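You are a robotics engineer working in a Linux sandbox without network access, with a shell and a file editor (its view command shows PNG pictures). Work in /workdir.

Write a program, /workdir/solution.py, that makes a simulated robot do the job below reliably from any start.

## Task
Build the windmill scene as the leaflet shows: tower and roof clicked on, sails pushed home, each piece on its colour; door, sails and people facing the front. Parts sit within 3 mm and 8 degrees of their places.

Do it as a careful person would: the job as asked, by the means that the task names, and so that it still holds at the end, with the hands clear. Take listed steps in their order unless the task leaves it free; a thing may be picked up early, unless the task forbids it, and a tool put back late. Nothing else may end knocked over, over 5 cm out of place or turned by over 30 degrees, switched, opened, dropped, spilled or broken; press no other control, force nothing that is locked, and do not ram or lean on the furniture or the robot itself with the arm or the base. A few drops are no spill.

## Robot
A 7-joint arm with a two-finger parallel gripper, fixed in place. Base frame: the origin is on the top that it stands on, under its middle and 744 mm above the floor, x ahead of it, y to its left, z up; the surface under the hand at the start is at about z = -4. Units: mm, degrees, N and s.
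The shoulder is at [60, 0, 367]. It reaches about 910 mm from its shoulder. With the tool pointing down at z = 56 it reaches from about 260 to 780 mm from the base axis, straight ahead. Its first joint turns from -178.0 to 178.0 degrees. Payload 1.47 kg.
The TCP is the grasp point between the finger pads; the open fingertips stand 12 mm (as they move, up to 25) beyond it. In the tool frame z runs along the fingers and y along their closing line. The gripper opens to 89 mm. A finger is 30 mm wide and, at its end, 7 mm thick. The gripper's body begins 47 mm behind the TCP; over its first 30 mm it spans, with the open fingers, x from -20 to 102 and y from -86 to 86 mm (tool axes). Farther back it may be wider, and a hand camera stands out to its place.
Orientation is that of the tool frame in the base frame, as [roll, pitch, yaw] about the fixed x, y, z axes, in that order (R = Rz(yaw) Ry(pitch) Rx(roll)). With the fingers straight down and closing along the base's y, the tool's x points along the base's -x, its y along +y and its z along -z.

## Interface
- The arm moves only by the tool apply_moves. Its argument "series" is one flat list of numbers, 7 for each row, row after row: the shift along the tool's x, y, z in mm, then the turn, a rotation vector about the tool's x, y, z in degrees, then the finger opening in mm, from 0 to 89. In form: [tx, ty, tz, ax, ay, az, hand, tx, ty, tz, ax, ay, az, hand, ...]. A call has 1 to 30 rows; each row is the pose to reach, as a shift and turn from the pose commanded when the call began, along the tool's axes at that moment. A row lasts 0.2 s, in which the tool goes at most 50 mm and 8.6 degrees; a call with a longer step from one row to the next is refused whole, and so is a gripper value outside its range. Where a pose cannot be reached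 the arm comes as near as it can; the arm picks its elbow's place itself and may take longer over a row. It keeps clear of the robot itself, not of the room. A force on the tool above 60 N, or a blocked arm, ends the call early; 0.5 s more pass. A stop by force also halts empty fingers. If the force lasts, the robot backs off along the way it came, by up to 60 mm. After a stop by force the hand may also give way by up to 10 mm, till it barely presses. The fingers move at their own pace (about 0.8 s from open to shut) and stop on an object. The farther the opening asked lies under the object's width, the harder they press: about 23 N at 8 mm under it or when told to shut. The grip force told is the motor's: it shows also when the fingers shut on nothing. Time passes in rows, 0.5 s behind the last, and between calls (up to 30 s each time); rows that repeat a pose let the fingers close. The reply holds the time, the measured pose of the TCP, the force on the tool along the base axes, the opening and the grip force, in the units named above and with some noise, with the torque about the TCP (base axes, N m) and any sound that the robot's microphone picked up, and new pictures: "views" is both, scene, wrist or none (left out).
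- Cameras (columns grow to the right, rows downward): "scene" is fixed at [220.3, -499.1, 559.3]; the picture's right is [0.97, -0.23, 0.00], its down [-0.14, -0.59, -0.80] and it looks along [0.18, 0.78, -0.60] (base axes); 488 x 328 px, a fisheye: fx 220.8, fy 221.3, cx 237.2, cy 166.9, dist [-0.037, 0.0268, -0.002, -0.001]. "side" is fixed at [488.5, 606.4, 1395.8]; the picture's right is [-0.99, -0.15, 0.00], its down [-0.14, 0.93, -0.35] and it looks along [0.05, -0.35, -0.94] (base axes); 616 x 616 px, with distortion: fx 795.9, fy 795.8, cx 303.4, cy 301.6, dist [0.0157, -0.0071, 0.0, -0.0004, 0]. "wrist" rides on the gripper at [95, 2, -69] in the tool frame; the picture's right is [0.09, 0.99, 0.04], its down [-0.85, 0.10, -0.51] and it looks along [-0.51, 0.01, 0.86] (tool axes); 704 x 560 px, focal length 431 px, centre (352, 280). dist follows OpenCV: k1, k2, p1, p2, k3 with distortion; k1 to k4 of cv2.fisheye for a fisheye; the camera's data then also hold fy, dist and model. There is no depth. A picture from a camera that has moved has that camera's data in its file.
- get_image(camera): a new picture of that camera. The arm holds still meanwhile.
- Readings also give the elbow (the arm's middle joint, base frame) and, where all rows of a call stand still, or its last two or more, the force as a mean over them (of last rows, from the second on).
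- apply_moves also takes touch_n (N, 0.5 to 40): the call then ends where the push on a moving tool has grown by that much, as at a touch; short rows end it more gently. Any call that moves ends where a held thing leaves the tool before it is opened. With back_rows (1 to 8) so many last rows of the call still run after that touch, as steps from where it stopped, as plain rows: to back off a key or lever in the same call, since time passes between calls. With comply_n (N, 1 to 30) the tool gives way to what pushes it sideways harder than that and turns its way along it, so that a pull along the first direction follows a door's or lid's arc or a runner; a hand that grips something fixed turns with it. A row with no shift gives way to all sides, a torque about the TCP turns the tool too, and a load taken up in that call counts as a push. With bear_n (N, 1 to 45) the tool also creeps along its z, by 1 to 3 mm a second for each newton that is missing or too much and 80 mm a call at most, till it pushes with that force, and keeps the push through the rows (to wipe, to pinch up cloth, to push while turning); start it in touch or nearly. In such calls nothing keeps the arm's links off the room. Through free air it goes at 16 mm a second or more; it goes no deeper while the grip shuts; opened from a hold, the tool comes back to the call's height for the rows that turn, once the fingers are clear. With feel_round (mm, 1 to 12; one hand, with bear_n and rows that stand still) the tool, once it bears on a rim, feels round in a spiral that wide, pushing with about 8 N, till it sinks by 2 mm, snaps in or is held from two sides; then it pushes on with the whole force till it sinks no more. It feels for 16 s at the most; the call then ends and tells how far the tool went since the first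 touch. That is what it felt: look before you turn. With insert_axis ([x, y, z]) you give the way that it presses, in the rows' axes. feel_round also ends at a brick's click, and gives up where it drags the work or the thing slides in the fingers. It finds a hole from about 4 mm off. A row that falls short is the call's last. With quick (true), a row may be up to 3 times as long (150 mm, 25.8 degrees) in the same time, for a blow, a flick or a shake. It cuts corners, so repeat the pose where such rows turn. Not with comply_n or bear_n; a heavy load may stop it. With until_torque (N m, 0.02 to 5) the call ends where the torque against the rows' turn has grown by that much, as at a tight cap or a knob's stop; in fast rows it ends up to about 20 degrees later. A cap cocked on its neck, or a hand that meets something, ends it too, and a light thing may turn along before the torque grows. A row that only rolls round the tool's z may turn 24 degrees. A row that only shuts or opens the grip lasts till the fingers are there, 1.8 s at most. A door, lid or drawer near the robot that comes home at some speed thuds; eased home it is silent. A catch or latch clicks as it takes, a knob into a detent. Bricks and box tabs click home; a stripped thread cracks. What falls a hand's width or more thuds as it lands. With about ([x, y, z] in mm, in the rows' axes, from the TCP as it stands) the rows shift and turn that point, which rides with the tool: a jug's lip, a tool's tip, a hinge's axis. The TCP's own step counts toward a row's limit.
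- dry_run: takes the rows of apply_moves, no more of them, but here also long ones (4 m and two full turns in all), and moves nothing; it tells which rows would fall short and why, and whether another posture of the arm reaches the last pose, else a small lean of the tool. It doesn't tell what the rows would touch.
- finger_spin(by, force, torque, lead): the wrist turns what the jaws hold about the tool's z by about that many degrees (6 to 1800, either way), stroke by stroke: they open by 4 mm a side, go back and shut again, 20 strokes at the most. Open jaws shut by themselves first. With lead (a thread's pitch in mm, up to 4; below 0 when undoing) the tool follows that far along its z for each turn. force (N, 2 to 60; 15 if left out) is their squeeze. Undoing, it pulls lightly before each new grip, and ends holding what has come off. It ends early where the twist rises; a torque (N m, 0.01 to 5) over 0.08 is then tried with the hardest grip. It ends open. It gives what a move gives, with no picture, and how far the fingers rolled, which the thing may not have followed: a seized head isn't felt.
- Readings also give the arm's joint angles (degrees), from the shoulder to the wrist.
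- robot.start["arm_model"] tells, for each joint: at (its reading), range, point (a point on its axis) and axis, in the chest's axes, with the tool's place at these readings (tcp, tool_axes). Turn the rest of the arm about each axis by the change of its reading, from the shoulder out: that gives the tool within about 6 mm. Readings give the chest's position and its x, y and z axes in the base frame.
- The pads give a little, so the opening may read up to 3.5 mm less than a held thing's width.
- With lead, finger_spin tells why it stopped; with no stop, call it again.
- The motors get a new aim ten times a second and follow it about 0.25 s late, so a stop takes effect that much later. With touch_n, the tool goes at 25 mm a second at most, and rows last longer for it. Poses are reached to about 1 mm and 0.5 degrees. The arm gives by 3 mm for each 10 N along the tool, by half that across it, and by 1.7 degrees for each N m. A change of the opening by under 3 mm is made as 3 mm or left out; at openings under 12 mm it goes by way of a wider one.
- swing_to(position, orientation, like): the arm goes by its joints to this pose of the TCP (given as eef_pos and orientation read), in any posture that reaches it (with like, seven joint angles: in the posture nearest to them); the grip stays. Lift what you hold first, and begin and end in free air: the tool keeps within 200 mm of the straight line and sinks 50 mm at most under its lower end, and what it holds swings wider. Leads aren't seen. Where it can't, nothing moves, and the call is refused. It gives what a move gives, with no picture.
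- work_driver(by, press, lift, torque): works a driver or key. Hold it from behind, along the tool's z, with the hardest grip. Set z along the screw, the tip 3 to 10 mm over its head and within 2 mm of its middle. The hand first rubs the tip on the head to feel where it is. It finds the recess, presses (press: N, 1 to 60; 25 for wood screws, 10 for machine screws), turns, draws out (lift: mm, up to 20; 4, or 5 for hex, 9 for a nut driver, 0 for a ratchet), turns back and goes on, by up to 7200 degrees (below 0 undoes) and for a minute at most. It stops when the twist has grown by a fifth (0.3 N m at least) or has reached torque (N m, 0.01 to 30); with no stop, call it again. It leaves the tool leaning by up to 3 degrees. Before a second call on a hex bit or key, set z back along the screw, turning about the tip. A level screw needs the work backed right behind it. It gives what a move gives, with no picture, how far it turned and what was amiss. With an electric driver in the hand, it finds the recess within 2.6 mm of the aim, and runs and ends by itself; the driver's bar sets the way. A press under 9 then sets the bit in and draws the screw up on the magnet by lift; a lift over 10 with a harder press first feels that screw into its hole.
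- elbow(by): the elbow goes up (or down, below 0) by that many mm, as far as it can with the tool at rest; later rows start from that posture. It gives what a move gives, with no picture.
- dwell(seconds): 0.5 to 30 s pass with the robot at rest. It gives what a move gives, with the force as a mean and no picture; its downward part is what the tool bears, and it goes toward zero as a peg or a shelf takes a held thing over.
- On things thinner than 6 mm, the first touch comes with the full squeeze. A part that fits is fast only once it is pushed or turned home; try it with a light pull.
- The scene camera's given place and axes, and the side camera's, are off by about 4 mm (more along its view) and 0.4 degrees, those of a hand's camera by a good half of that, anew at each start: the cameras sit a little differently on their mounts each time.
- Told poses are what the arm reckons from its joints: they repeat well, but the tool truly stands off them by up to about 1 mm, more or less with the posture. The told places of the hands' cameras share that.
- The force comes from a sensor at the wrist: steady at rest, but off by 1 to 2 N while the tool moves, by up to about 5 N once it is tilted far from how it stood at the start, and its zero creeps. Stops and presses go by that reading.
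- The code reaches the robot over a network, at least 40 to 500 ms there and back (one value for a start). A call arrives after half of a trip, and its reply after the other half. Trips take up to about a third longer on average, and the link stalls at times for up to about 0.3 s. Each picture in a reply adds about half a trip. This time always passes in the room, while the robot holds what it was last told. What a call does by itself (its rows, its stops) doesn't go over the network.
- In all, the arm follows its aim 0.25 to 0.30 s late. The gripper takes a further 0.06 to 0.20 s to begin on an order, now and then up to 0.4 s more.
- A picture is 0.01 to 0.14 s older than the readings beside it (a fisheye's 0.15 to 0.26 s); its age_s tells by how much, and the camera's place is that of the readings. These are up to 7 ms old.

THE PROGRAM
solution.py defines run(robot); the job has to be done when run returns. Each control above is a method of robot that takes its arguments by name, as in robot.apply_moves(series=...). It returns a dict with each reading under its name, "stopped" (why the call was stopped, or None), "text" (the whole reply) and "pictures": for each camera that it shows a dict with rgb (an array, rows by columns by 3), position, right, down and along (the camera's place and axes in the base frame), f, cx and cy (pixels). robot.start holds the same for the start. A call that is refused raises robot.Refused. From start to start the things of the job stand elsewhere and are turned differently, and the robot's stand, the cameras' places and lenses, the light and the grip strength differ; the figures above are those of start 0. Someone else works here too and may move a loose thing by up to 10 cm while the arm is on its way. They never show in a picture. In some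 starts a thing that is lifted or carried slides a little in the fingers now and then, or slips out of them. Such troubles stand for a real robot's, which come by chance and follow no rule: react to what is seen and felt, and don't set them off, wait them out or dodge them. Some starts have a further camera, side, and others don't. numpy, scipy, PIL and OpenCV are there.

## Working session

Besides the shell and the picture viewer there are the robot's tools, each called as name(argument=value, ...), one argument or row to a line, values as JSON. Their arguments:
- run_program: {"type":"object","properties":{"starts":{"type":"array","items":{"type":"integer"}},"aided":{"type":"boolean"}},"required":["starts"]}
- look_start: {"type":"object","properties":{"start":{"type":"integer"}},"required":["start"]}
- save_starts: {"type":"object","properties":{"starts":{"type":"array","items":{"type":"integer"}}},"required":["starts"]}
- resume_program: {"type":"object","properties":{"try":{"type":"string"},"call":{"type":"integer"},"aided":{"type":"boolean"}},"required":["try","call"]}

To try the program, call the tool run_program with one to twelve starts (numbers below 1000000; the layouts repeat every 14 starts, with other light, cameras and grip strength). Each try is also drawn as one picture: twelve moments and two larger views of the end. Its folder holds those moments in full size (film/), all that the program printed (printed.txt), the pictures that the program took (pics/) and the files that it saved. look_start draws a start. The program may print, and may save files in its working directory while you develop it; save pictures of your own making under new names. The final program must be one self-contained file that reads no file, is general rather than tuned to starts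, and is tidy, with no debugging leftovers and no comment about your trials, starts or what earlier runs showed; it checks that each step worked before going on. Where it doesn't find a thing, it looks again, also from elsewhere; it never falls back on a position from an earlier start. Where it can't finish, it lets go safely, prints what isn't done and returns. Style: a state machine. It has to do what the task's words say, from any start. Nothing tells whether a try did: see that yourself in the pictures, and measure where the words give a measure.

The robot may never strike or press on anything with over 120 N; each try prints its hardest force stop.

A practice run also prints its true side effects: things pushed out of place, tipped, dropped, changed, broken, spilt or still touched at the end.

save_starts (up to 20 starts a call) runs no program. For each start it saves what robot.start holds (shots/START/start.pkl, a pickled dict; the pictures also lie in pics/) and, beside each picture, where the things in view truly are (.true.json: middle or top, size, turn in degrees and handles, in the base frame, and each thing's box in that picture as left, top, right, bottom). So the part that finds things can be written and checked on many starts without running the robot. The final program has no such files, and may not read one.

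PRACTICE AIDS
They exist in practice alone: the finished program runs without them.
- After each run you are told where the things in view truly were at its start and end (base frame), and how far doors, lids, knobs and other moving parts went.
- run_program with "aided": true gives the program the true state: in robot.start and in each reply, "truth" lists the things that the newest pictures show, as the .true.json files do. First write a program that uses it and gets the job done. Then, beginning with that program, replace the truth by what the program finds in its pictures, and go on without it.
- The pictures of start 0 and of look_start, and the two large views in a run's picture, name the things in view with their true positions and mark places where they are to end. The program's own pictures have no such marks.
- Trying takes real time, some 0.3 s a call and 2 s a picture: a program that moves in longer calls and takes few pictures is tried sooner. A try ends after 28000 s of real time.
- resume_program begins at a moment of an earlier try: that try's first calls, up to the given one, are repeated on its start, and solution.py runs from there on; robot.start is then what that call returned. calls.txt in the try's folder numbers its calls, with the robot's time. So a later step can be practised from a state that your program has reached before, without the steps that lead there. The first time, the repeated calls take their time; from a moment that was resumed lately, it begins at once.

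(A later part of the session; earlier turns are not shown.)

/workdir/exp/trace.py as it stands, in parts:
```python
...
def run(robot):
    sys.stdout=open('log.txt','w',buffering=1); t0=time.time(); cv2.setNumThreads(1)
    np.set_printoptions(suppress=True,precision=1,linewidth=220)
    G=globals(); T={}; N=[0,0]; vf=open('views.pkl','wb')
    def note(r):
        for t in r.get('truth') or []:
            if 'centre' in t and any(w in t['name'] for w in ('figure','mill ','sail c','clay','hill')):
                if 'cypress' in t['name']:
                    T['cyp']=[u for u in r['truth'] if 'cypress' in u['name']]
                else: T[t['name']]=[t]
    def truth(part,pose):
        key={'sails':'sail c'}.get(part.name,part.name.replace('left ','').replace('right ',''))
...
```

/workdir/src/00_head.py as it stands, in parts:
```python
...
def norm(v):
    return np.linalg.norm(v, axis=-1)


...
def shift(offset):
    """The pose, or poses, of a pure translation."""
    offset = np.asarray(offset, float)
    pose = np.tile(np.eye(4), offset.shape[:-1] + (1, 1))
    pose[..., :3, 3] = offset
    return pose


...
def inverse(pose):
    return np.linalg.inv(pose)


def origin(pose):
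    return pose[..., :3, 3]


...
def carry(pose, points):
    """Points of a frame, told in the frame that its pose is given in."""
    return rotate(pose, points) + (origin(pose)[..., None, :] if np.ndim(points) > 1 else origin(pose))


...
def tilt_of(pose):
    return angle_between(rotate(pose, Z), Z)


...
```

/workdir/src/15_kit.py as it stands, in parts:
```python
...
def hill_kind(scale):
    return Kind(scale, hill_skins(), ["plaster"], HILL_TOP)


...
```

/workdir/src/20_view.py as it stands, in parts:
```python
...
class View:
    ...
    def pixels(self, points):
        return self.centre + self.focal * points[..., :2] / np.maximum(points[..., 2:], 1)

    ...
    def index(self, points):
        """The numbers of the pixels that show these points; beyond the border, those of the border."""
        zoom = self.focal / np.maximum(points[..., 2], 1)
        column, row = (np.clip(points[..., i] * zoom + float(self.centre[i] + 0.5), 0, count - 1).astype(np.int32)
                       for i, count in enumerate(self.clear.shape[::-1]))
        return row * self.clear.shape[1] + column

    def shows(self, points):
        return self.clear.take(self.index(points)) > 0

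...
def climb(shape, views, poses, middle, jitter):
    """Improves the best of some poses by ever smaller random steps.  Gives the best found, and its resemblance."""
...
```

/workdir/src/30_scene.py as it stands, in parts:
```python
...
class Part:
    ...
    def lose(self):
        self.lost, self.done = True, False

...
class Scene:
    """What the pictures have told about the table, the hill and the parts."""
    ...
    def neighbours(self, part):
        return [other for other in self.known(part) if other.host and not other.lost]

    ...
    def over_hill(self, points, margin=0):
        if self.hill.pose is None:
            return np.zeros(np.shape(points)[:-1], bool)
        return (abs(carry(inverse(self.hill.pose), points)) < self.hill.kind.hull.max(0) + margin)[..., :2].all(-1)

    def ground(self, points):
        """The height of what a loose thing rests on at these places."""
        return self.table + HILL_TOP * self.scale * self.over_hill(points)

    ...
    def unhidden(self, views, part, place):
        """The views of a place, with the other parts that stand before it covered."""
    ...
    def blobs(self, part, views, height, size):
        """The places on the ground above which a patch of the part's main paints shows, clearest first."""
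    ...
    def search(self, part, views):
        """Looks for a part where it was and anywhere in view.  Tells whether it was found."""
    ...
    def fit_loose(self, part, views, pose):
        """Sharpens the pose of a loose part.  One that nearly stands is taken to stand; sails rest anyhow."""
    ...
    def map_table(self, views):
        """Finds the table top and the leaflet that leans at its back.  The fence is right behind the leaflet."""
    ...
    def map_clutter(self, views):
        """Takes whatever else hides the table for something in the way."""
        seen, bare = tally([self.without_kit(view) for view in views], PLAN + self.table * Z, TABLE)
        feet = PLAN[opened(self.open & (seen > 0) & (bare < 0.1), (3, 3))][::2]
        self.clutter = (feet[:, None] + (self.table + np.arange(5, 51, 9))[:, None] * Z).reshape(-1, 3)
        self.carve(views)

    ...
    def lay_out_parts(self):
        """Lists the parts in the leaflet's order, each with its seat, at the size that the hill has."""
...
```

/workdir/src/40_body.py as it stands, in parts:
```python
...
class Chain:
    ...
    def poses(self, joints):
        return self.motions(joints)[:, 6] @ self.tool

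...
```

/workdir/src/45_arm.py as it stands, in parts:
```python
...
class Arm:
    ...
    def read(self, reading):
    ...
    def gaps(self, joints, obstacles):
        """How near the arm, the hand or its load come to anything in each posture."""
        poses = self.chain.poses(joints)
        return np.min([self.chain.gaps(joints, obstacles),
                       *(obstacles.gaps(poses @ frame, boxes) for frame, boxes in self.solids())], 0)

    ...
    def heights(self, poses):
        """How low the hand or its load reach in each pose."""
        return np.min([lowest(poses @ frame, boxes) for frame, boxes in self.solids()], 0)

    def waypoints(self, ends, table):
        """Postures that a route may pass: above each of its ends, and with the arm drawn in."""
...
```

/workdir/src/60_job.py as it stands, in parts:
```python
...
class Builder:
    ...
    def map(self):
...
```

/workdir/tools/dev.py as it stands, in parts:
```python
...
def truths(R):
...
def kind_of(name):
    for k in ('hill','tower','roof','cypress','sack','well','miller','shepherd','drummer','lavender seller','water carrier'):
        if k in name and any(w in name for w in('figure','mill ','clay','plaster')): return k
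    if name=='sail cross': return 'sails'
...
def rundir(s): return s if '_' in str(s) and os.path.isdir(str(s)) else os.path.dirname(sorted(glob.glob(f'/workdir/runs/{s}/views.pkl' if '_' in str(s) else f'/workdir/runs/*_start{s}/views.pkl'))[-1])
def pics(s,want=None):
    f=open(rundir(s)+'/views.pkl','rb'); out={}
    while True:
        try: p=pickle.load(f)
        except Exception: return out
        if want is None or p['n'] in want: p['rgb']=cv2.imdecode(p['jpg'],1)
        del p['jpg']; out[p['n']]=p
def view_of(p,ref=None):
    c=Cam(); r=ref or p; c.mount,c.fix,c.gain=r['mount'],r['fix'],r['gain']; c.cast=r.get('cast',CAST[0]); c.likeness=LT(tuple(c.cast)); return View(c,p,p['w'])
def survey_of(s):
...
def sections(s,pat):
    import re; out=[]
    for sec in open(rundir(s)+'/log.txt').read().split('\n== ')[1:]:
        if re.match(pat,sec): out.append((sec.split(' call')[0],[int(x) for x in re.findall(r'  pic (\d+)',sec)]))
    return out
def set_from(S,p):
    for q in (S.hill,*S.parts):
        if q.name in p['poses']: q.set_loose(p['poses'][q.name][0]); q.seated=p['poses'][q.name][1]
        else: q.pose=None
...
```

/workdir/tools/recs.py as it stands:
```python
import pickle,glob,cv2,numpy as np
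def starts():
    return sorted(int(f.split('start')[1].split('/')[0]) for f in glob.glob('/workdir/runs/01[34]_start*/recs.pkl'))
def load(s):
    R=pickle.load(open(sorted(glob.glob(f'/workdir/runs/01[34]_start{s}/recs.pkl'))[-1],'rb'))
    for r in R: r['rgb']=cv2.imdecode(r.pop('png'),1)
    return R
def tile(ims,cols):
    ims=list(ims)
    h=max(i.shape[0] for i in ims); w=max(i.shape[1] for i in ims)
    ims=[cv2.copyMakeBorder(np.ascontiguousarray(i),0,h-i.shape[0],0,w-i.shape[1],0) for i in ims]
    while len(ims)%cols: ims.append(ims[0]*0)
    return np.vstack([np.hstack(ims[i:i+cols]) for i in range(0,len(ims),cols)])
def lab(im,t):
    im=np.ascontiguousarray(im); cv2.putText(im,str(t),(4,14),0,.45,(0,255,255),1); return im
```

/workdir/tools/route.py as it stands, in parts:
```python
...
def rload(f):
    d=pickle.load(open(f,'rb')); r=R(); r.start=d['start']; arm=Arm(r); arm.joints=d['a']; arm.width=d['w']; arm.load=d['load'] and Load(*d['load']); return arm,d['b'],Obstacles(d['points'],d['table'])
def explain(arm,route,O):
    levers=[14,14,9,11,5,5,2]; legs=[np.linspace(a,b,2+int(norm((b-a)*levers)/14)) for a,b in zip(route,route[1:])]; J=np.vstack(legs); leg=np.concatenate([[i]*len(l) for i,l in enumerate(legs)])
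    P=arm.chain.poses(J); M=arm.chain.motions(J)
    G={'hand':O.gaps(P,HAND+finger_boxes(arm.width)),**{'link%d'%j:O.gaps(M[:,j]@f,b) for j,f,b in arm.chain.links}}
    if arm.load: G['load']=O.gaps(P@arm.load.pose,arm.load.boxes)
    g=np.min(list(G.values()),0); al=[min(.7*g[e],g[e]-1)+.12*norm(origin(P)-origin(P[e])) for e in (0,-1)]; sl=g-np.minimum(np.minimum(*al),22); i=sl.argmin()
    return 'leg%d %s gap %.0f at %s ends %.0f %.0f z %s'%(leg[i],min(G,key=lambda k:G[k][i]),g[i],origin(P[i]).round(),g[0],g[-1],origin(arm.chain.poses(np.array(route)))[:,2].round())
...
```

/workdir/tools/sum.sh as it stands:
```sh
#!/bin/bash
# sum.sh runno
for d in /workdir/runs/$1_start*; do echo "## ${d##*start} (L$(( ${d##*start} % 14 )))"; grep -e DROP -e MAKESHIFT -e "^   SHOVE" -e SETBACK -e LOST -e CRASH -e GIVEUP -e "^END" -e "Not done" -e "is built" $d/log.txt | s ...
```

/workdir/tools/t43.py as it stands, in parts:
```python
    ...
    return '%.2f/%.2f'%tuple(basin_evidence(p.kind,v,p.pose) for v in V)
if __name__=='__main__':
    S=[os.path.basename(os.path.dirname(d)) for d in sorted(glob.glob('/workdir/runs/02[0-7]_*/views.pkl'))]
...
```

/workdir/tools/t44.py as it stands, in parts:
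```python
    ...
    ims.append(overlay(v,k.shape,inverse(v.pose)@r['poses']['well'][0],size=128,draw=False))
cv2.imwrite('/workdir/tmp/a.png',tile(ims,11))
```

run_program(
  starts=[43,45,46,47,48,49],
  aided=true,
)

```text
start 43: the program ran to its end; ended at 1842 s after 1139 calls; force stops 0; side effects: none; picture: runs/028_start43/film.png
truly, at the start (base frame, mm): plaster hill middle [381.0, 226.0, 6.0], turned -23.0 degrees; sail cross middle [855.0, 177.0, 28.0], turned -26.0 degrees; clay cypress middle [208.0, -233.0, 47.0], turned -119.0 degrees; clay cypress middle [219.0, 62.0, 47.0], turned -137.0 degrees; brown shepherd figure middle [524.0, 44.0, 28.0], turned -129.0 degrees; red drummer figure middle [243.0, -127.0, 28.0], turned -108.0 degrees; clay well middle [393.0, -145.0, 9.0], turned -161.0 degrees; clay sack middle [197.0, -74.0, 16.0], turned -126.0 degrees; white miller figure middle [483.0, -289.0, 28.0], turned 166.0 degrees; purple lavender seller figure middle [302.0, -137.0, 28.0], turned 111.0 degrees; blue water carrier figure middle [296.0, 53.0, 28.0], turned -48.0 degrees; mill tower middle [566.0, 352.0, 21.0], turned -171.0 degrees; mill roof middle [544.0, 502.0, 27.0], turned -94.0 degrees; leaflet middle [655.0, -91.0, 131.0], turned -137.0 degrees
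truly, at the end (base frame, mm): plaster hill middle [382.0, 231.0, 6.0], turned -25.0 degrees; sail cross middle [333.0, 263.0, 134.0], turned 154.0 degrees; clay cypress middle [285.0, 327.0, 63.0], turned 15.0 degrees; clay cypress middle [519.0, 220.0, 63.0], turned 157.0 degrees; brown shepherd figure middle [417.0, 265.0, 44.0], turned -25.0 degrees; red drummer figure middle [467.0, 242.0, 44.0], turned -25.0 degrees; clay well middle [477.0, 186.0, 25.0], turned 106.0 degrees; clay sack middle [246.0, 242.0, 32.0], turned 20.0 degrees; white miller figure middle [377.0, 237.0, 28.0], turned 129.0 degrees; purple lavender seller figure middle [429.0, 157.0, 44.0], turned -25.0 degrees; blue water carrier figure middle [478.0, 134.0, 44.0], turned -25.0 degrees; mill tower middle [343.0, 285.0, 64.0], turned -26.0 degrees; mill roof middle [343.0, 285.0, 144.0], turned -25.0 degrees

start 45: the program ran to its end; ended at 2317 s after 1364 calls; force stops 0; side effects: none; picture: runs/028_start45/film.png
truly, at the start (base frame, mm): plaster hill middle [564.0, 73.0, 4.0], turned -143.0 degrees; sail cross middle [795.0, 279.0, 24.0], turned 104.0 degrees; clay cypress middle [377.0, -133.0, 51.0], turned -142.0 degrees; clay cypress middle [510.0, -290.0, 51.0], turned -100.0 degrees; brown shepherd figure middle [299.0, -256.0, 29.0], turned 165.0 degrees; red drummer figure middle [362.0, -259.0, 29.0], turned -161.0 degrees; clay well middle [425.0, -123.0, 7.0], turned -56.0 degrees; clay sack middle [509.0, -133.0, 16.0], turned -34.0 degrees; white miller figure middle [312.0, 46.0, 29.0], turned -95.0 degrees; purple lavender seller figure middle [258.0, -168.0, 29.0], turned -92.0 degrees; blue water carrier figure middle [212.0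, -6.0, 29.0], turned 57.0 degrees; mill tower middle [500.0, 270.0, 21.0], turned 16.0 degrees; mill roof middle [677.0, 380.0, 28.0], turned 82.0 degrees; leaflet middle [724.0, -136.0, 129.0], turned -139.0 degrees
truly, at the end (base frame, mm): plaster hill middle [564.0, 73.0, 4.0], turned -143.0 degrees; sail cross middle [623.0, 104.0, 150.0], turned -144.0 degrees; clay cypress middle [845.0, 142.0, 6.0], turned 90.0 degrees; clay cypress middle [510.0, -290.0, 51.0], turned -100.0 degrees; brown shepherd figure middle [579.0, 21.0, 47.0], turned -143.0 degrees; red drummer figure middle [528.0, -17.0, 47.0], turned -141.0 degrees; clay well middle [621.0, 145.0, 31.0], turned -168.0 degrees; clay sack middle [650.0, 202.0, 34.0], turned 60.0 degrees; white miller figure middle [516.0, 104.0, 47.0], turned -144.0 degrees; purple lavender seller figure middle [465.0, 67.0, 47.0], turned -148.0 degrees; blue water carrier figure middle [414.0, 29.0, 47.0], turned -144.0 degrees; mill tower middle [638.0, 82.0, 70.0], turned -143.0 degrees; mill roof middle [638.0, 82.0, 161.0], turned -145.0 degrees

start 46: the program ran to its end; ended at 2698 s after 1444 calls; force stops 0; side effects: none; picture: runs/028_start46/film.png
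truly, at the start (base frame, mm): plaster hill middle [454.0, 29.0, 3.0], turned -130.0 degrees; sail cross middle [694.0, 244.0, 38.0], turned -152.0 degrees; clay cypress middle [215.0, -56.0, 51.0], turned -169.0 degrees; clay cypress middle [330.0, -245.0, 51.0], turned -113.0 degrees; brown shepherd figure middle [323.0, -189.0, 29.0], turned 114.0 degrees; red drummer figure middle [213.0, -208.0, 29.0], turned 40.0 degrees; clay well middle [230.0, -253.0, 7.0], turned -91.0 degrees; clay sack middle [190.0, -351.0, 15.0], turned -109.0 degrees; white miller figure middle [407.0, -208.0, 29.0], turned -160.0 degrees; purple lavender seller figure middle [289.0, -273.0, 29.0], turned 145.0 degrees; blue water carrier figure middle [327.0, 149.0, 29.0], turned 67.0 degrees; mill tower middle [382.0, 243.0, 21.0], turned -71.0 degrees; mill roof middle [593.0, 456.0, 28.0], turned -139.0 degrees; leaflet middle [635.0, -142.0, 120.0], turned -129.0 degrees
truly, at the end (base frame, mm): plaster hill middle [454.0, 29.0, 3.0], turned -130.0 degrees; sail cross middle [439.0, 102.0, 46.0], turned 31.0 degrees; clay cypress middle [591.0, 109.0, 69.0], turned -93.0 degrees; clay cypress middle [401.0, -120.0, 69.0], turned 30.0 degrees; brown shepherd figure middle [481.0, -19.0, 48.0], turned -130.0 degrees; red drummer figure middle [441.0, -69.0, 48.0], turned -129.0 degrees; clay well middle [375.0, -63.0, 25.0], turned -5.0 degrees; clay sack middle [508.0, 178.0, 34.0], turned 16.0 degrees; white miller figure middle [398.0, 50.0, 48.0], turned -130.0 degrees; purple lavender seller figure middle [358.0, 1.0, 48.0], turned -129.0 degrees; blue water carrier figure middle [317.0, -49.0, 48.0], turned -130.0 degrees; mill tower middle [526.0, 57.0, 71.0], turned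 -128.0 degrees; mill roof middle [526.0, 57.0, 164.0], turned -129.0 degrees

start 47: the program ran to its end; ended at 2377 s after 1583 calls; force stops 0; side effects: wm cypress1 broken; picture: runs/028_start47/film.png
truly, at the start (base frame, mm): plaster hill middle [502.0, 255.0, 6.0], turned 133.0 degrees; sail cross middle [805.0, 324.0, 36.0], turned -85.0 degrees; clay cypress middle [396.0, -94.0, 47.0], turned -152.0 degrees; clay cypress middle [271.0, 54.0, 47.0], turned -159.0 degrees; brown shepherd figure middle [460.0, 69.0, 29.0], turned 58.0 degrees; red drummer figure middle [227.0, -211.0, 29.0], turned -115.0 degrees; clay well middle [246.0, -28.0, 9.0], turned 166.0 degrees; clay sack middle [391.0, -160.0, 17.0], turned 1.0 degrees; white miller figure middle [331.0, -59.0, 29.0], turned -68.0 degrees; purple lavender seller figure middle [554.0, -1.0, 29.0], turned 130.0 degrees; blue water carrier figure middle [368.0, 133.0, 29.0], turned 175.0 degrees; mill tower middle [603.0, 404.0, 21.0], turned -162.0 degrees; mill roof middle [699.0, 537.0, 27.0], turned -90.0 degrees; leaflet middle [676.0, -93.0, 130.0], turned -136.0 degrees
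truly, at the end (base frame, mm): plaster hill middle [502.0, 255.0, 6.0], turned 133.0 degrees; sail cross middle [535.0, 206.0, 134.0], turned 46.0 degrees; clay cypress middle [555.0, 130.0, 63.0], turned 126.0 degrees; clay cypress middle [-12967.0, 1874.0, -60744.0], turned 15.0 degrees; brown shepherd figure middle [457.0, 236.0, 45.0], turned 133.0 degrees; red drummer figure middle [419.0, 277.0, 45.0], turned 133.0 degrees; clay well middle [432.0, 332.0, 25.0], turned -18.0 degrees; clay sack middle [623.0, 192.0, 32.0], turned -67.0 degrees; white miller figure middle [525.0, 300.0, 45.0], turned 132.0 degrees; purple lavender seller figure middle [487.0, 342.0, 45.0], turned 132.0 degrees; blue water carrier figure middle [449.0, 382.0, 45.0], turned 132.0 degrees; mill tower middle [517.0, 191.0, 65.0], turned 134.0 degrees; mill roof middle [517.0, 191.0, 145.0], turned 132.0 degrees

start 48: the program ran to its end; ended at 662 s after 394 calls; force stops 0; side effects: none; picture: runs/028_start48/film.png
truly, at the start (base frame, mm): plaster hill middle [210.0, 363.0, 9.0], turned 173.0 degrees; sail cross middle [511.0, 649.0, 42.0], turned 157.0 degrees; clay cypress middle [444.0, -18.0, 54.0], turned -70.0 degrees; clay cypress middle [441.0, 77.0, 54.0], turned -100.0 degrees; brown shepherd figure middle [364.0, 46.0, 34.0], turned -21.0 degrees; red drummer figure middle [420.0, 135.0, 34.0], turned -164.0 degrees; clay well middle [468.0, 293.0, 12.0], turned 142.0 degrees; clay sack middle [190.0, 20.0, 20.0], turned 109.0 degrees; white miller figure middle [304.0, 170.0, 34.0], turned -107.0 degrees; purple lavender seller figure middle [267.0, -104.0, 34.0], turned 85.0 degrees; blue water carrier figure middle [441.0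, 231.0, 34.0], turned 17.0 degrees; mill tower middle [150.0, 580.0, 25.0], turned 130.0 degrees; mill roof middle [350.0, 649.0, 32.0], turned -45.0 degrees; leaflet middle [613.0, 328.0, 127.0], turned -94.0 degrees
truly, at the end (base frame, mm): plaster hill middle [210.0, 363.0, 9.0], turned 173.0 degrees; sail cross middle [160.0, 244.0, 29.0], turned 55.0 degrees; clay cypress middle [444.0, -18.0, 54.0], turned -70.0 degrees; clay cypress middle [441.0, 77.0, 54.0], turned -100.0 degrees; brown shepherd figure middle [364.0, 46.0, 34.0], turned -21.0 degrees; red drummer figure middle [420.0, 135.0, 34.0], turned -164.0 degrees; clay well middle [468.0, 293.0, 12.0], turned 142.0 degrees; clay sack middle [190.0, 20.0, 20.0], turned 109.0 degrees; white miller figure middle [304.0, 170.0, 34.0], turned -107.0 degrees; purple lavender seller figure middle [267.0, -104.0, 34.0], turned 85.0 degrees; blue water carrier figure middle [441.0, 231.0, 34.0], turned 17.0 degrees; mill tower middle [268.0, 320.0, 73.0], turned 173.0 degrees; mill roof middle [268.0, 320.0, 161.0], turned 173.0 degrees

start 49: the program ran to its end; ended at 1785 s after 847 calls; force stops 0; side effects: none; picture: runs/028_start49/film.png
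truly, at the start (base frame, mm): plaster hill middle [187.0, 452.0, 6.0], turned -2.0 degrees; sail cross middle [404.0, 659.0, 40.0], turned 68.0 degrees; clay cypress middle [202.0, 277.0, 53.0], turned -107.0 degrees; clay cypress middle [438.0, 20.0, 53.0], turned -117.0 degrees; brown shepherd figure middle [231.0, 49.0, 32.0], turned 175.0 degrees; red drummer figure middle [342.0, 57.0, 32.0], turned 6.0 degrees; clay well middle [368.0, 270.0, 9.0], turned -53.0 degrees; clay sack middle [251.0, -55.0, 18.0], turned 152.0 degrees; white miller figure middle [435.0, 256.0, 32.0], turned 170.0 degrees; purple lavender seller figure middle [344.0, 217.0, 32.0], turned -110.0 degrees; blue water carrier figure middle [110.0, 253.0, 32.0], turned -106.0 degrees; mill tower middle [218.0, 717.0, 23.0], turned 179.0 degrees; mill roof middle [191.0, 609.0, 30.0], turned -26.0 degrees
truly, at the end (base frame, mm): plaster hill middle [187.0, 452.0, 6.0], turned -2.0 degrees; sail cross middle [120.0, 464.0, 155.0], turned 55.0 degrees; clay cypress middle [339.0, 501.0, 72.0], turned -165.0 degrees; clay cypress middle [40.0, 511.0, 72.0], turned 11.0 degrees; brown shepherd figure middle [208.0, 503.0, 50.0], turned -1.0 degrees; red drummer figure middle [274.0, 502.0, 50.0], turned -2.0 degrees; clay well middle [463.0, 255.0, 7.0], turned -1.0 degrees; clay sack middle [36.0, 403.0, 36.0], turned 126.0 degrees; white miller figure middle [206.0, 396.0, 50.0], turned -1.0 degrees; purple lavender seller figure middle [271.0, 393.0, 50.0], turned -1.0 degrees; blue water carrier figure middle [336.0, 391.0, 50.0], turned -2.0 degrees; mill tower middle [121.0, 492.0, 73.0], turned -2.0 degrees; mill roof middle [121.0, 492.0, 167.0], turned -3.0 degrees
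```

```bash
cd /workdir && cat > tools/dsum.sh <<'E'
W=${W:-2600} bash /workdir/tools/sum.sh $1 | sed -E 's/(seat|pick|park): the part slipped from the fingers/slip/g; s/LOST [a-z ]* recover\|//g; s/SHOVE \(.([0-9.]+)[^|]*/SHOVE \1/g; s/MAKESHIFT/MS/g; s/ is no longer where it was/ gone/g; s/there is //g; s/\.[0-9]//g; s/ +/ /g'
E
bash tools/dsum.sh 028
```

```text
## 43 (L1)
DROP left cypress [ 224. -261 200]|slip|DROP well [474 184 140]|slip|SHOVE 8|DROP miller [393 179 163]|slip|3 LOST miller inspect|Not done: miller.|END calls [1138, 347] t 1456 cpu 138|

## 45 (L3)
slip|LOST well watch|DROP left cypress [713 117 174]|slip|SHOVE 22|SHOVE 26|SHOVE 22|SHOVE 26|SHOVE False|shove: no room to get at the left cypress|SHOVE False|shove: no room to get at the left cypress|LOST right cypress inspect|SHOVE False|shove: no room to get at the right cypress|SHOVE False|shove: no room to get at the right cypress|SHOVE False|shove: no room to get at the right cypress|DROP drummer [530 -20 172]|slip|MS 105|DROP well [469 3 141]|slip|LOST well watch|inspect: the well gone|LOST well watch|inspect: the well gone|Not done: left cypress, right cypress, well.|END calls [1364, 409] t 1956 cpu 387|

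## 46 (L4)
DROP sails [398 156 164]|slip|DROP shepherd [481 -20 173]|slip|MS 60|LOST shepherd watch|inspect: the shepherd gone|DROP well [376 -63 141]|slip|DROP miller [ 405 -211 155]|slip|Not done: sails.|END calls [1443, 474] t 1939 cpu 175|

## 47 (L5)
DROP right cypress [386. 317 161]|slip|DROP shepherd [421 65 207]|slip|DROP sack [626. 193 139]|slip|MS 90|pick: the way was not free: stopped in row 13: the force on the tool changed by as much as was asked; the comm|MS 90|pick: the way was not free: stopped in row 13: the force on the tool changed by as much as was asked; the comm|SHOVE 8|SHOVE 6|MS 90|DROP well [408 129 356]|slip|DROP miller [522 304 170. ]|slip|Not done: right cypress.|END calls [1583, 475] t 1917 cpu 208|

## 48 (L6)
DROP roof [327 508 234]|slip|MS 120|DROP sails [288 477 338]|slip|seat: no clear way for the arm|26 park: no clear way for the arm|Not done: sails, left cypress, right cypress, drummer, shepherd, sack, well, water carrier, lavender seller, m|END calls [394, 108] t 579 cpu 80|

## 49 (L7)
slip|DROP well [310 442 142]|slip|SHOVE 15|LOST well inspect|SHOVE 14|SHOVE 14|SHOVE 13|SHOVE 13|SHOVE 14|SHOVE 13|SHOVE 13|SHOVE False|shove: no room to get at the well|Not done: well.|END calls [846, 185] t 1519 cpu 327|
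```

```bash
cd /workdir && cat > tools/after.sh <<'E'
# after.sh run 'pattern' n [exclude]
awk -v p="$2" '$0~p{on=1} on' /workdir/runs/$1/log.txt | grep -v -E "^  pic|posture|refit|off |find_front${4:+|$4}" | sed -E 's/apply_moves //; s/  */ /g; s/ t [0-9]+ cpu [0-9]+//; s/([0-9]{2})\.[0-9]?/\1/g' | cut -c1-${W:-130} | head -$3
E
bash tools/after.sh 028_start43 'DROP miller' 34; echo; bash tools/after.sh 028_start46 'DROP sails' 12; echo;  bash tools/after.sh 028_start47 'DROP right cy' 8; grep -h -o -E "w [0-9.]+ .*" runs/02[78]*/log.txt | grep -v -E "stopped|FEEL" | sed -E 's/w [0-9.]+ *//' | sort | uniq -c
```

```text
 DROP miller [393 179 163]
SETBACK seat: the part slipped from the fingers
== RECOVER miller call 625
 LOST miller recover
== SEARCH miller call 628
 search miller 12 False [0.72, 0.72, 0.32, 0.29] [392 179 52] ERR [ 15 -58 22] yaw -129 tilt 0.0/92
 search miller 4 False [0.28, 0.28, 0.28, 0.28] [392 179 52] ERR [ 15 -58 22] yaw -129 tilt 0.0/92
== SEARCH miller call 667
 search miller 12 False [0.69, 0.69, 0.3, 0.27] [392 179 52] ERR [ 15 -58 22] yaw -129 tilt 0.0/92
 search miller 4 False [0.31, 0.31, 0.27, 0.27] [392 179 52] ERR [ 15 -58 22] yaw -129 tilt 0.0/92
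== SEARCH miller call 705
 search miller 12 False [0.65, 0.64, 0.27, 0.23] [392 179 52] ERR [ 15 -58 22] yaw -129 tilt 0.0/92
 search miller 4 True [0.48, 0.48, 0.31, 0.27] [ 451 -199 4.1] ERR [ 73 -435 -24] yaw -113 tilt 93/92
== INSPECT miller call 739
 no route 1 [ -5.6 -0.7 -8.9 152 50 56 114] [-47 20 4.9 121 21 47 41 ]
 search miller 2 False [0.38, 0.38, 0.32, 0.3] [ 451 -199 4.1] ERR [ 73 -435 -24] yaw -113 tilt 93/92
 LOST miller inspect
== SEARCH miller call 745
 search miller 12 False [0.69, 0.68, 0.31, 0.3] [ 451 -199 4.1] ERR [ 73 -435 -24] yaw -113 tilt 93/92
 search miller 4 True [0.55, 0.5, 0.36, 0.31] [364 344 1.3] ERR [-13 105 -27] yaw 61 tilt 93/92
== INSPECT miller call 789
 search miller 2 False [0.37, 0.36, 0.29, 0.29] [364 344 1.3] ERR [-13 105 -27] yaw 61 tilt 93/92
 LOST miller inspect
== SEARCH miller call 795
 search miller 13 False [0.62, 0.62, 0.31, 0.29] [364 344 1.3] ERR [-13 105 -27] yaw 61 tilt 93/92
 search miller 4 False [0.38, 0.37, 0.31, 0.3] [364 344 1.3] ERR [-13 105 -27] yaw 61 tilt 93/92
== SEARCH miller call 839
 search miller 12 False [0.67, 0.67, 0.22, 0.21] [364 344 1.3] ERR [-13 105 -27] yaw 61 tilt 93/92
 search miller 4 False [0.43, 0.34, 0.32, 0.32] [364 344 1.3] ERR [-13 105 -27] yaw 61 tilt 93/92
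== SEARCH miller call 878
 search miller 12 False [0.67, 0.67, 0.23, 0.21] [364 344 1.3] ERR [-13 105 -27] yaw 61 tilt 93/92
 search miller 4 False [0.36, 0.35, 0.35, 0.35] [364 344 1.3] ERR [-13 105 -27] yaw 61 tilt 93/92
== SEARCH miller call 917
 search miller 12 False [0.74, 0.74, 0.28, 0.27] [364 344 1.3] ERR [-13 105 -27] yaw 61 tilt 93/92

 DROP sails [398 156 164]
SETBACK seat: the part slipped from the fingers
== RECOVER sails call 186
 LOST sails recover
== SEARCH sails call 189
 search sails 12 False [0.56, 0.55, 0.41, 0.39] [399 156 56] ERR [-22 79 -15] yaw -22 tilt 0.0/46
 search sails 4 False [0.4, 0.37, 0.33, 0.28] [399 156 56] ERR [-22 79 -15] yaw -22 tilt 0.0/46
== SEARCH sails call 227
 search sails 12 False [0.58, 0.58, 0.22, 0.22] [399 156 56] ERR [-22 79 -15] yaw -22 tilt 0.0/46
 search sails 4 False [0.33, 0.3, 0.3, 0.27] [399 156 56] ERR [-22 79 -15] yaw -22 tilt 0.0/46
== SEARCH sails call 265
 search sails 14 False [0.64, 0.63, 0.21, 0.2] [399 156 56] ERR [-22 79 -15] yaw -22 tilt 0.0/46

 DROP right cypress [386 317 161]
SETBACK seat: the part slipped from the fingers
== RECOVER right cypress call 285
 LOST right cypress recover
== SEARCH right cypress call 288
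 search right cypress 12 False [0.64, 0.63, 0.25, 0.25] [384 317 64] ERR [-170 187 6.2] yaw 0.0 tilt 0.0/0
 search right cypress 4 False [0.19, 0.19, 0.19, 0.19] [384 317 64] ERR [-170 187 6.2] yaw 0.0 tilt 0.0/0
== SEARCH right cypress call 328
   1314 
     23 snap
      1 the held thing left the tool; the commanded pose is now the measured one thud
    737 tilt 0.0/0
      2 tilt 0.0/1
      3 tilt 0.0/75
      1 tilt 0.0/91
     72 tilt 0.1/0
      7 tilt 0.1/1
      1 tilt 0.1/2
     73 tilt 0.2/0
      6 tilt 0.2/1
      1 tilt 0.2/2
     52 tilt 0.3/0
      2 tilt 0.3/1
     32 tilt 0.4/0
      8 tilt 0.4/1
      1 tilt 0.4/3
     21 tilt 0.5/0
      2 tilt 0.5/1
      1 tilt 0.5/18
      1 tilt 0.5/5
      9 tilt 0.6/0
      4 tilt 0.6/1
      1 tilt 0.6/2
     11 tilt 0.7/0
      5 tilt 0.7/1
      1 tilt 0.7/9
      7 tilt 0.8/0
      1 tilt 0.8/12
      1 tilt 0.8/3
      7 tilt 0.9/0
      4 tilt 1.0/0
      1 tilt 1.0/8
      3 tilt 1.1/0
      1 tilt 1.1/1
      1 tilt 1.1/12
      2 tilt 1.2/0
      3 tilt 1.3/0
      2 tilt 1.3/1
      1 tilt 1.4/0
      2 tilt 1.5/0
      1 tilt 1.5/1
      2 tilt 1.6/0
      1 tilt 1.8/0
      2 tilt 1.9/0
      1 tilt 10.3/0
      8 tilt 111.9/92
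      1 tilt 119.0/119
      2 tilt 119.4/119
      1 tilt 12.1/8
      1 tilt 125.8/119
      1 tilt 131.1/131
      5 tilt 131.3/131
      1 tilt 131.6/131
      1 tilt 131.8/131
      1 tilt 132.0/131
      1 tilt 132.7/131
      1 tilt 14.7/0
      1 tilt 19.5/18
      2 tilt 2.0/0
      1 tilt 2.1/0
      1 tilt 2.2/0
      1 tilt 2.4/1
      1 tilt 2.4/5
      1 tilt 2.5/5
      1 tilt 2.7/11
      1 tilt 21.1/0
      1 tilt 3.5/2
      1 tilt 3.6/3
      1 tilt 3.8/9
      1 tilt 30.6/43
      1 tilt 31.3/43
      1 tilt 32.5/43
      2 tilt 32.7/43
      1 tilt 33.0/43
      2 tilt 33.3/43
      1 tilt 33.4/43
      1 tilt 33.5/43
      2 tilt 33.7/43
      1 tilt 33.9/43
      1 tilt 34.0/43
      2 tilt 34.1/43
      1 tilt 34.2/43
      1 tilt 34.9/43
      1 tilt 35.3/43
      1 tilt 35.4/36
      1 tilt 35.4/43
      1 tilt 35.5/36
      1 tilt 35.5/43
      2 tilt 35.8/36
      8 tilt 35.8/43
      3 tilt 35.9/36
     16 tilt 35.9/43
      2 tilt 36.0/43
      1 tilt 36.4/43
      1 tilt 37.1/36
      1 tilt 37.9/43
      1 tilt 4.1/0
      1 tilt 4.3/0
      1 tilt 42.6/43
      2 tilt 46.1/46
      1 tilt 46.9/46
      2 tilt 47.4/46
      2 tilt 48.9/46
      1 tilt 49.4/46
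      1 tilt 5.2/0
      2 tilt 5.7/0
      1 tilt 5.9/12
      1 tilt 59.7/89
      1 tilt 6.4/12
      1 tilt 6.7/5
      1 tilt 60.0/89
      1 tilt 7.7/0
      2 tilt 74.2/75
      1 tilt 74.5/75
      1 tilt 75.9/75
      1 tilt 76.3/75
      1 tilt 8.5/1
      2 tilt 87.5/0
      1 tilt 89.2/91
      3 tilt 89.3/91
      1 tilt 89.5/90
     24 tilt 89.5/91
      3 tilt 89.7/90
      3 tilt 89.8/90
      1 tilt 89.8/91
      3 tilt 89.9/90
      1 tilt 9.5/11
      1 tilt 9.8/1
      1 tilt 90.0/89
      3 tilt 90.0/90
     10 tilt 90.1/90
      2 tilt 90.1/91
      4 tilt 90.2/90
      3 tilt 90.2/91
      1 tilt 90.3/89
      4 tilt 90.3/90
      2 tilt 90.3/91
      6 tilt 90.4/90
      5 tilt 90.4/91
      3 tilt 90.5/90
      2 tilt 90.5/91
     10 tilt 90.6/91
      3 tilt 90.7/91
      3 tilt 90.9/91
      3 tilt 91.0/91
     11 tilt 91.1/91
      9 tilt 91.2/91
      1 tilt 91.2/92
     22 tilt 91.3/91
     11 tilt 91.4/91
      7 tilt 91.5/91
      4 tilt 91.6/91
      4 tilt 91.6/92
     10 tilt 91.7/91
      7 tilt 91.7/92
      1 tilt 91.8/90
      2 tilt 91.8/91
      9 tilt 91.8/92
      1 tilt 91.9/91
      2 tilt 91.9/92
      1 tilt 92.0/91
      4 tilt 92.0/92
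      1 tilt 92.1/91
      1 tilt 92.2/90
      1 tilt 92.4/92
      1 tilt 92.6/92
      1 tilt 93.0/92
     11 tilt 93.3/92
      1 tilt 93.4/90
      1 tilt 95.7/90
```

```bash
cd /workdir/tools && cat > lostshow.py <<'E'
from dev import *
def after_drop(s,name,k=0):
    import re; log=open(rundir(s)+'/log.txt').read(); n=int(re.findall(r'  pic (\d+)',log[:log.index('DROP '+name)])[-1])
    return [x for _,x in sections(s,'SEARCH') if x and x[0]>n][k]
def scene_at(s,ns):
    P=pics(s,ns); V=[view_of(P[i]) for i in ns]; f='/workdir/tmp/zone_%s.pkl'%s
    if not os.path.exists(f):
        _,W,S=survey_of(s); S.map_table(W); S.map_clutter(W); pickle.dump({k:getattr(S,k) for k in ('scale','table','zone','open','walls','clutter')},open(f,'wb'))
    S=Scene(V[0].camera); S.__dict__.update(pickle.load(open(f,'rb'))); S.hill.kind=hill_kind(S.scale); S.lay_out_parts(); set_from(S,P[ns[0]]); return P,V,S
if __name__=='__main__':
    ims=[]
    for a in sys.argv[1:]:
        s,name=a.split(':'); ns=after_drop(s,name); P=pics(s,ns+[ns[-1]+1,ns[-1]+2]); best=[]
        for n,p in P.items():
            if 'rgb' not in p: continue
            v=view_of(p)
            for t in p['truth']:
                if kind_of(t['name'])==name:
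                    q=carry(inverse(v.pose),np.array(t['centre'],float))
                    if v.shows(q): best.append((norm(q),n,v.pixels(q),v))
        for d,n,c,v in sorted(best,key=lambda b:b[0])[:2]:
            k=250/(2*75*v.focal/d); im=cv2.warpAffine((255*np.clip((v.rgb*v.camera.gain)[:,:,::-1]/255,0,1)**.7).astype(np.uint8),np.array([[k,0,125-k*c[0]],[0,k,125-k*c[1]]]),(250,250),flags=cv2.INTER_CUBIC)
            ims.append(cv2.putText(im,'%s %d d%.0f'%(s[-2:],n,d),(2,12),0,.45,(0,255,255)))
    cv2.imwrite('/workdir/tmp/a.png',tile(ims,min(6,len(ims)) if len(ims)!=8 else 4))
E
python lostshow.py 028_start43:miller 028_start46:sails 028_start45:well 028_start49:well
```

```text
(no output)
```

View /workdir/tmp/a.png

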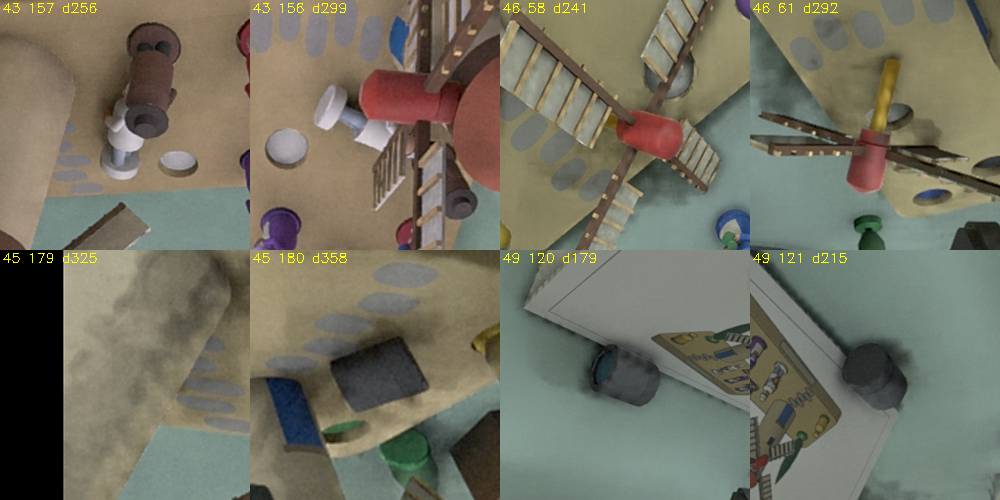

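```bash
cd /workdir; grep -E "^   SHOVE|search well 2" runs/028_start49/log.txt | sed -E 's/array//g; s/([0-9]{2})\.[0-9]?/\1/g; s/  */ /g; s/ERR.*tilt//' | cut -c1-90| sed -n 2,14p; echo; awk '/DROP left cy/{on=1} /DROP drummer/{on=0} on' runs/028_start45/log.txt | grep -E "^   SHOVE|search .* cypress" | sed -E 's/array//g; s/([0-9]{2})\.[0-9]?/\1/g; s/  */ /g; s/yaw.*tilt//' | cut -c1-110 | head -19; cd tools; cat > t45.py <<'E'
from route import *
arm,b,O=rload('/workdir/runs/028_start48/route%s.pkl'%sys.argv[1]); ends=np.array([arm.joints,b]); print(ends.round(),origin(arm.chain.poses(ends)).round(),tilt_of(arm.chain.poses(ends)),arm.gaps(ends,O),arm.heights(arm.chain.poses(ends)),arm.load is not None)
W=np.array(arm.waypoints(ends,O.table)); print(len(W)); print(explain(arm,ends,O))
for w in W[:9:2].tolist()+W[-9::2].tolist(): print(np.round(w),explain(arm,[arm.joints,np.array(w)],O))
E
grep -c "no route" ../runs/028_start48/log.txt; python t45.py 20
```

```text
 search well 2 True [0.6, 0.6, 0.45, 0.45] [479 480 7.8]  90/91
 SHOVE ('15', ([474, 523, 27 ]), 28, ([ -0., -60, 0.]))
 search well 2 False [0.39, 0.33, 0.3, 0.29] [478 419 7.8]  90/91
 search well 2 True [0.61, 0.61, 0.46, 0.46] [476 434 7.9]  90/91
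 SHOVE ('14', ([471, 477, 27]), 28, ([ -0., -30, 0.]))
 search well 2 True [0.6, 0.46, 0.46, 0.4] [475 417 7.9]  90/91
 SHOVE ('14', ([469, 460, 27]), 28, ([ -0., -60, 0.]))
 search well 2 True [0.54, 0.43, 0.43, 0.42] [472 370 7.6]  91/91
 SHOVE ('13', ([460, 408, 22]), 28, ([ -0., -30, 0.]))
 search well 2 True [0.5, 0.48, 0.48, 0.47] [469 347 7.1]  90/91
 SHOVE ('13', ([458, 385, 22]), 28, ([ -0., -30, 0.]))
 search well 2 True [0.54, 0.52, 0.52, 0.52] [468 324 7.2]  90/91
 SHOVE ('14', ([457 , 362, 22]), 28, ([ -0., -30, 0.]))

 search left cypress 12 True [0.62, 0.61, 0.6, 0.6] [816 108 3.6] ERR [ 6.6 1.3 -2.9]  95/90
 search left cypress 2 True [0.59, 0.59, 0.59, 0.42] [809 106 6.2] ERR [-0.8 -0.4 0.2]  90/90
 SHOVE ('22', ([762, 74, 25]), 28, ([26, 15, 0.]))
 search left cypress 2 True [0.61, 0.48, 0.4, 0.39] [814 133 5.8] ERR [-0.9 -0.9 -0.2]  90/90
 SHOVE ('26', ([789, 93, 25]), 28, ([15, 26, 0.]))
 search left cypress 2 True [0.64, 0.64, 0.64, 0.41] [823 152 5.9] ERR [-0.1 -0.3 -0.1]  90/90
 SHOVE ('22', ([748, 195, 23]), 56, ([ 26, -15, 0.]))
 search left cypress 2 True [0.59, 0.59, 0.36, 0.36] [833 146 6. ] ERR [ 0.4 -0.3 0. ]  90/90
 SHOVE ('26', ([762, 186, 23]), 56, ([ 26, -15, 0.]))
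 search left cypress 2 True [0.6, 0.6, 0.37, 0.37] [841 141 6.2] ERR [ 0.3 -0.6 0.1]  90/90
 SHOVE False
 search left cypress 2 True [0.61, 0.6, 0.6, 0.48] [841 141 5.8] ERR [ 0.3 -0.8 -0.2]  90/90
 SHOVE False
 search right cypress 2 True [0.67, 0.66, 0.65, 0.65] [815 116 13] ERR [-25 -24 7.1]  92/90
 search right cypress 12 True [0.67, 0.6, 0.6, 0.59] [837 143 7. ] ERR [-3.1 1.6 0.9]  91/90
 search right cypress 2 True [0.6, 0.6, 0.35, 0.3] [840 141 6.5] ERR [-0.5 -0.1 0.5]  90/90
 SHOVE False
 search right cypress 2 True [0.62, 0.62, 0.4, 0.35] [840 142 6.6] ERR [-0.2 -0. 0.6]  90/90
 SHOVE False
27
[[  54.   -2.   -7.  152.   26.   61.  166.]
 [ -55.   21.   17.  134.   83.   53. -149.]] [[ 162.  226.  161.]
 [ 515. -147.  171.]] [144.07 119.89] [-1. 30.] [74.75 89.24] True
19
leg0 load gap -1 at [439. 107. 162.] ends -1 30 z [161. 171.]
[ 52. -22.  -9. 157.  18.  75. 172.] leg0 load gap -1 at [158. 217. 182.] ends -1 30 z [161. 231.]
[ -58.    6.   17.  142.   80.   58. -143.] leg0 load gap -1 at [439.  61. 200.] ends -1 30 z [161. 226.]
[ -57.   -3.   17.  134.   74.   63. -125.] leg0 load gap -1 at [286. 220. 194.] ends -1 30 z [161. 331.]
[ -53.   11.   18.  119.   71.   58. -120.] leg0 load gap -1 at [309. 233. 190.] ends -1 10 z [161. 331.]
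[ -66.  -44.    2.  152.   59.   92. -113.] leg0 load gap -1 at [192. 220. 181.] ends -1 -31 z [161. 431.]
[ 54. -20.   0. 132.   0.  68. 166.] leg0 load gap 3 at [224. 271. 240.] ends -1 30 z [161. 357.]
[ 54.   2.   0. 118.   0.  60. 166.] leg0 load gap -1 at [302. 345. 259.] ends -1 30 z [161. 307.]
[ -0.  -3.   0. 106.   0.  77.   8.] leg0 load gap -1 at [291. 228. 215.] ends -1 30 z [161. 414.]
[ -55.  -20.    0.  132.    0.   68. -149.] leg0 load gap -1 at [231. 205. 179.] ends -1 30 z [161. 357.]
[ -55.    2.    0.  118.    0.   60. -149.] leg0 load gap 7 at [435. -28. 226.] ends -1 30 z [161. 307.]
```

```bash
cd /workdir/tools; cat > t46.py <<'E'
from lostshow import *
import re
from multiprocessing import Pool
cv2.setNumThreads(1)
def cases():
    out=[]
    for d in sorted(glob.glob('/workdir/runs/0[23]*/log.txt')):
        s=d.split('/')[-2]; log=open(d).read()
        if not os.path.exists(d.replace('log.txt','views.pkl')): continue
        for m in re.finditer(r'LOST ([a-z ]*) recover',log):
            n=int(re.findall(r'  pic (\d+)',log[:m.start()])[-1]); ns=[x for _,x in sections(s,'SEARCH') if x and x[0]>n]
            k=re.search(r'search %s (\d+)'%m.group(1),log[m.start():])
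            if ns and k: out.append((s,m.group(1),ns[0],int(k.group(1))))
    return out
def one(c):
    s,name,ns,k=c; P,V,S=scene_at(s,ns); p=[q for q in S.parts if q.name==name][0]; p.lose(); T=truths(P.values()); was=p.middle
    for q in S.parts: q.done=q.seated
    c=[t for t in T if kind_of(t['name'])==name.replace('left ','').replace('right ','') and min(norm(q.middle-t['centre']) for q in S.neighbours(p))>15]
    if not c: return None
    t=c[0]; t0=time.time(); ok=S.search(p,V[:k]); how='survey'
    if not ok and len(V)>k: ok=S.search(p,V[k:k+4]+(V[:k] if os.environ.get('ALL') else [])); how='close'
    h=p.kind.hull; e=norm(carry(p.pose,(h.max(0)+h.min(0))/2)-t['centre'])
    good=ok and e<15 and abs(tilt_of(p.pose)-t['tilt'])<25
    return good,'%s %s %s %s e%.0f t%.0f/%s hill%d d%.0f %.0fs'%(s[1:].replace('_start','/'),name,how,ok,e,tilt_of(p.pose),t['tilt'],S.over_hill(np.array(t['centre'],float)),norm((was-t['centre'])[:2]),time.time()-t0)
if __name__=='__main__':
    C=cases()
    for s in {c[0] for c in C}: scene_at(s,[20])
    with Pool(2) as pool: R=[r for r in pool.map(one,C,1) if r]
    print(len(R),'cases; distances',sorted(int(re.search(r' d(\d+)',r[1]).group(1)) for r in R)); print(*[r[1] for r in R if not r[0] or 'close' in r[1]],sep='\n')
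E
time OMP_NUM_THREADS=1 python t46.py
```

```text
39 cases; distances [1, 1, 2, 2, 3, 3, 3, 3, 4, 5, 22, 59, 67, 82, 104, 113, 121, 174, 197, 203, 209, 234, 243, 246, 262, 264, 273, 310, 310, 314, 330, 399, 412, 421, 422, 460, 525, 609, 611]
20/71 roof survey True e330 t0/0 hill1 d310 1s
20/71 drummer survey True e423 t0/0 hill1 d422 1s
25/102 shepherd survey True e262 t92/0 hill1 d234 1s
25/109 miller survey True e283 t92/0 hill1 d314 1s
27/42 roof survey True e284 t45/0 hill1 d1 1s
27/42 sack survey True e485 t90/0 hill1 d460 1s
27/42 water carrier survey True e133 t91/0 hill1 d2 1s
27/44 right cypress survey True e128 t90/0 hill0 d82 1s
27/44 miller survey True e691 t92/0 hill1 d609 1s
27/45 shepherd survey True e452 t92/0 hill1 d399 1s
27/46 sails close False e155 t0/92 hill1 d121 2s
27/46 right cypress survey True e183 t90/0 hill0 d310 1s
27/47 left cypress survey True e278 t90/0 hill0 d273 1s
27/47 drummer survey True e559 t93/0 hill1 d525 1s
27/47 shepherd survey True e85 t92/0 hill1 d3 1s
28/43 well survey True e209 t89/0 hill1 d3 1s
28/43 miller close False e65 t0/92 hill1 d59 1s
28/45 sails survey True e275 t37/92 hill1 d246 1s
28/45 left cypress survey True e502 t92/0 hill0 d421 1s
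28/45 drummer survey True e70 t119/0 hill1 d3 1s
28/45 well close False e209 t0/91 hill1 d209 1s
28/46 sails close False e69 t0/46 hill1 d67 1s
28/46 shepherd close False e9 t0/0 hill1 d2 1s
28/46 well survey True e272 t89/0 hill1 d1 1s
28/46 miller survey True e296 t92/0 hill1 d262 1s
28/47 right cypress close False e413 t0/0 hill0 d412 1s
28/47 shepherd survey True e111 t93/0 hill1 d174 1s
28/47 sack survey True e181 t90/0 hill1 d3 1s
28/47 well survey True e152 t90/0 hill1 d203 1s
28/47 miller survey True e128 t91/0 hill1 d4 1s
28/48 roof survey True e421 t81/0 hill1 d197 1s
28/48 sails survey True e92 t36/43 hill0 d264 1s
28/49 shepherd survey True e613 t92/0 hill1 d611 1s
28/49 well survey True e225 t91/91 hill0 d243 1s
real	1m20.761s
user	1m56.831s
sys	0m3.085s
```

```bash
cd /workdir/tools; sed -i 's/T=truths(P.values())/T=truths([P[i] for i in ns])/' t46.py; OMP_NUM_THREADS=1 python t46.py
```

```text
39 cases; distances [3, 5, 6, 18, 22, 24, 34, 40, 41, 51, 54, 59, 61, 63, 65, 73, 76, 80, 82, 86, 93, 99, 104, 104, 105, 113, 120, 124, 128, 150, 174, 177, 209, 209, 251, 265, 272, 330, 13442]
27/46 sails close False e63 t0/46 hill1 d63 2s
28/43 miller close False e65 t0/92 hill1 d59 1s
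28/45 well close False e209 t0/91 hill1 d209 1s
28/46 sails close False e84 t0/46 hill1 d82 2s
28/46 shepherd close False e85 t0/75 hill0 d76 1s
28/47 right cypress close False e62281 t0/89 hill0 d13442 1s
28/48 roof survey True e277 t81/131 hill0 d104 1s
```

```bash
cd /workdir/tools; cat > t47.py <<'E'
from t46 import *
W=[('027_start46','sails'),('028_start43','miller'),('028_start45','well'),('028_start46','sails'),('028_start46','shepherd'),('028_start48','roof')]
def dbg(c):
    s,name,ns,k=c; P,V,S=scene_at(s,ns); p=[q for q in S.parts if q.name==name][0]; p.lose(); t=[t for t in truths([P[i] for i in ns]) if kind_of(t['name'])==name][0]; kind=p.kind
    c=np.array(t['centre'],float); size=5 if kind.spins else kind.radius/2; out='%s %s:'%(s[-2:],name)
    for views in (V[:k],V[k:k+4]):
        if not views: continue
        rests=kind.rests[np.argmin(abs(np.subtract(kind.tilts,t['tilt'])))]
        b=S.blobs(p,views,carry(rests,kind.middle)[:,2].min(),size); out+=' blobs %s'%norm((b-c)[:,:2]).astype(int)
        place=c*[1,1,0]+S.ground(c)*Z
        if len(b) and norm((b-c)[:,:2]).min()<35: place=b[norm((b-c)[:,:2]).argmin()]
        for jit in ([2,2,2],[5,6,6]):
            pose,score=climb(p.shape,S.unhidden(views,p,place),shift(place)@rests,kind.middle,[size/2,size/2,*jit,8]); f=S.fit_loose(p,views,pose); h=kind.hull
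            out+=' s%.2f q%.2f e%.0f t%.0f;'%(score,f.quality,norm(carry(f.pose,(h.max(0)+h.min(0))/2)-c),tilt_of(f.pose))
    return out
if __name__=='__main__':
    with Pool(2) as pool: print(*pool.map(dbg,[c for c in cases() if c[:2] in W],1),sep='\n')
E
OMP_NUM_THREADS=1 python t47.py
```

```text
46 sails: blobs [571 352 485 458 396] s0.44 q0.62 e1 t46; s0.53 q0.62 e1 t46; blobs [309 341 438 690 392] s0.39 q0.21 e20 t37; s0.41 q0.36 e6 t45;
43 miller: blobs [615 563 452 500 579] s0.74 q0.68 e2 t93; s0.74 q0.63 e3 t94; blobs [442 338 580 405 360] s0.73 q0.66 e1 t92; s0.73 q0.66 e1 t92;
45 well: blobs [773 556 213 571 611] s0.74 q0.57 e2 t89; s0.75 q0.57 e2 t88; blobs [543 505 546 680 629] s0.70 q0.56 e1 t90; s0.71 q0.57 e1 t90;
46 sails: blobs [640 419 545 714 323] s0.43 q0.28 e16 t36; s0.47 q0.30 e15 t33; blobs [489 350 254 297 637] s0.43 q0.56 e1 t46; s0.43 q0.22 e9 t29;
46 shepherd: blobs [ 16 637 380 367 317] s0.46 q0.26 e15 t75; s0.49 q0.31 e6 t67; blobs [373 539 639 396   5] s0.43 q0.30 e10 t91; s0.48 q0.27 e16 t126;
48 roof: blobs [259   7 318 273 344] s0.69 q0.47 e6 t130; s0.70 q0.48 e6 t125;
```

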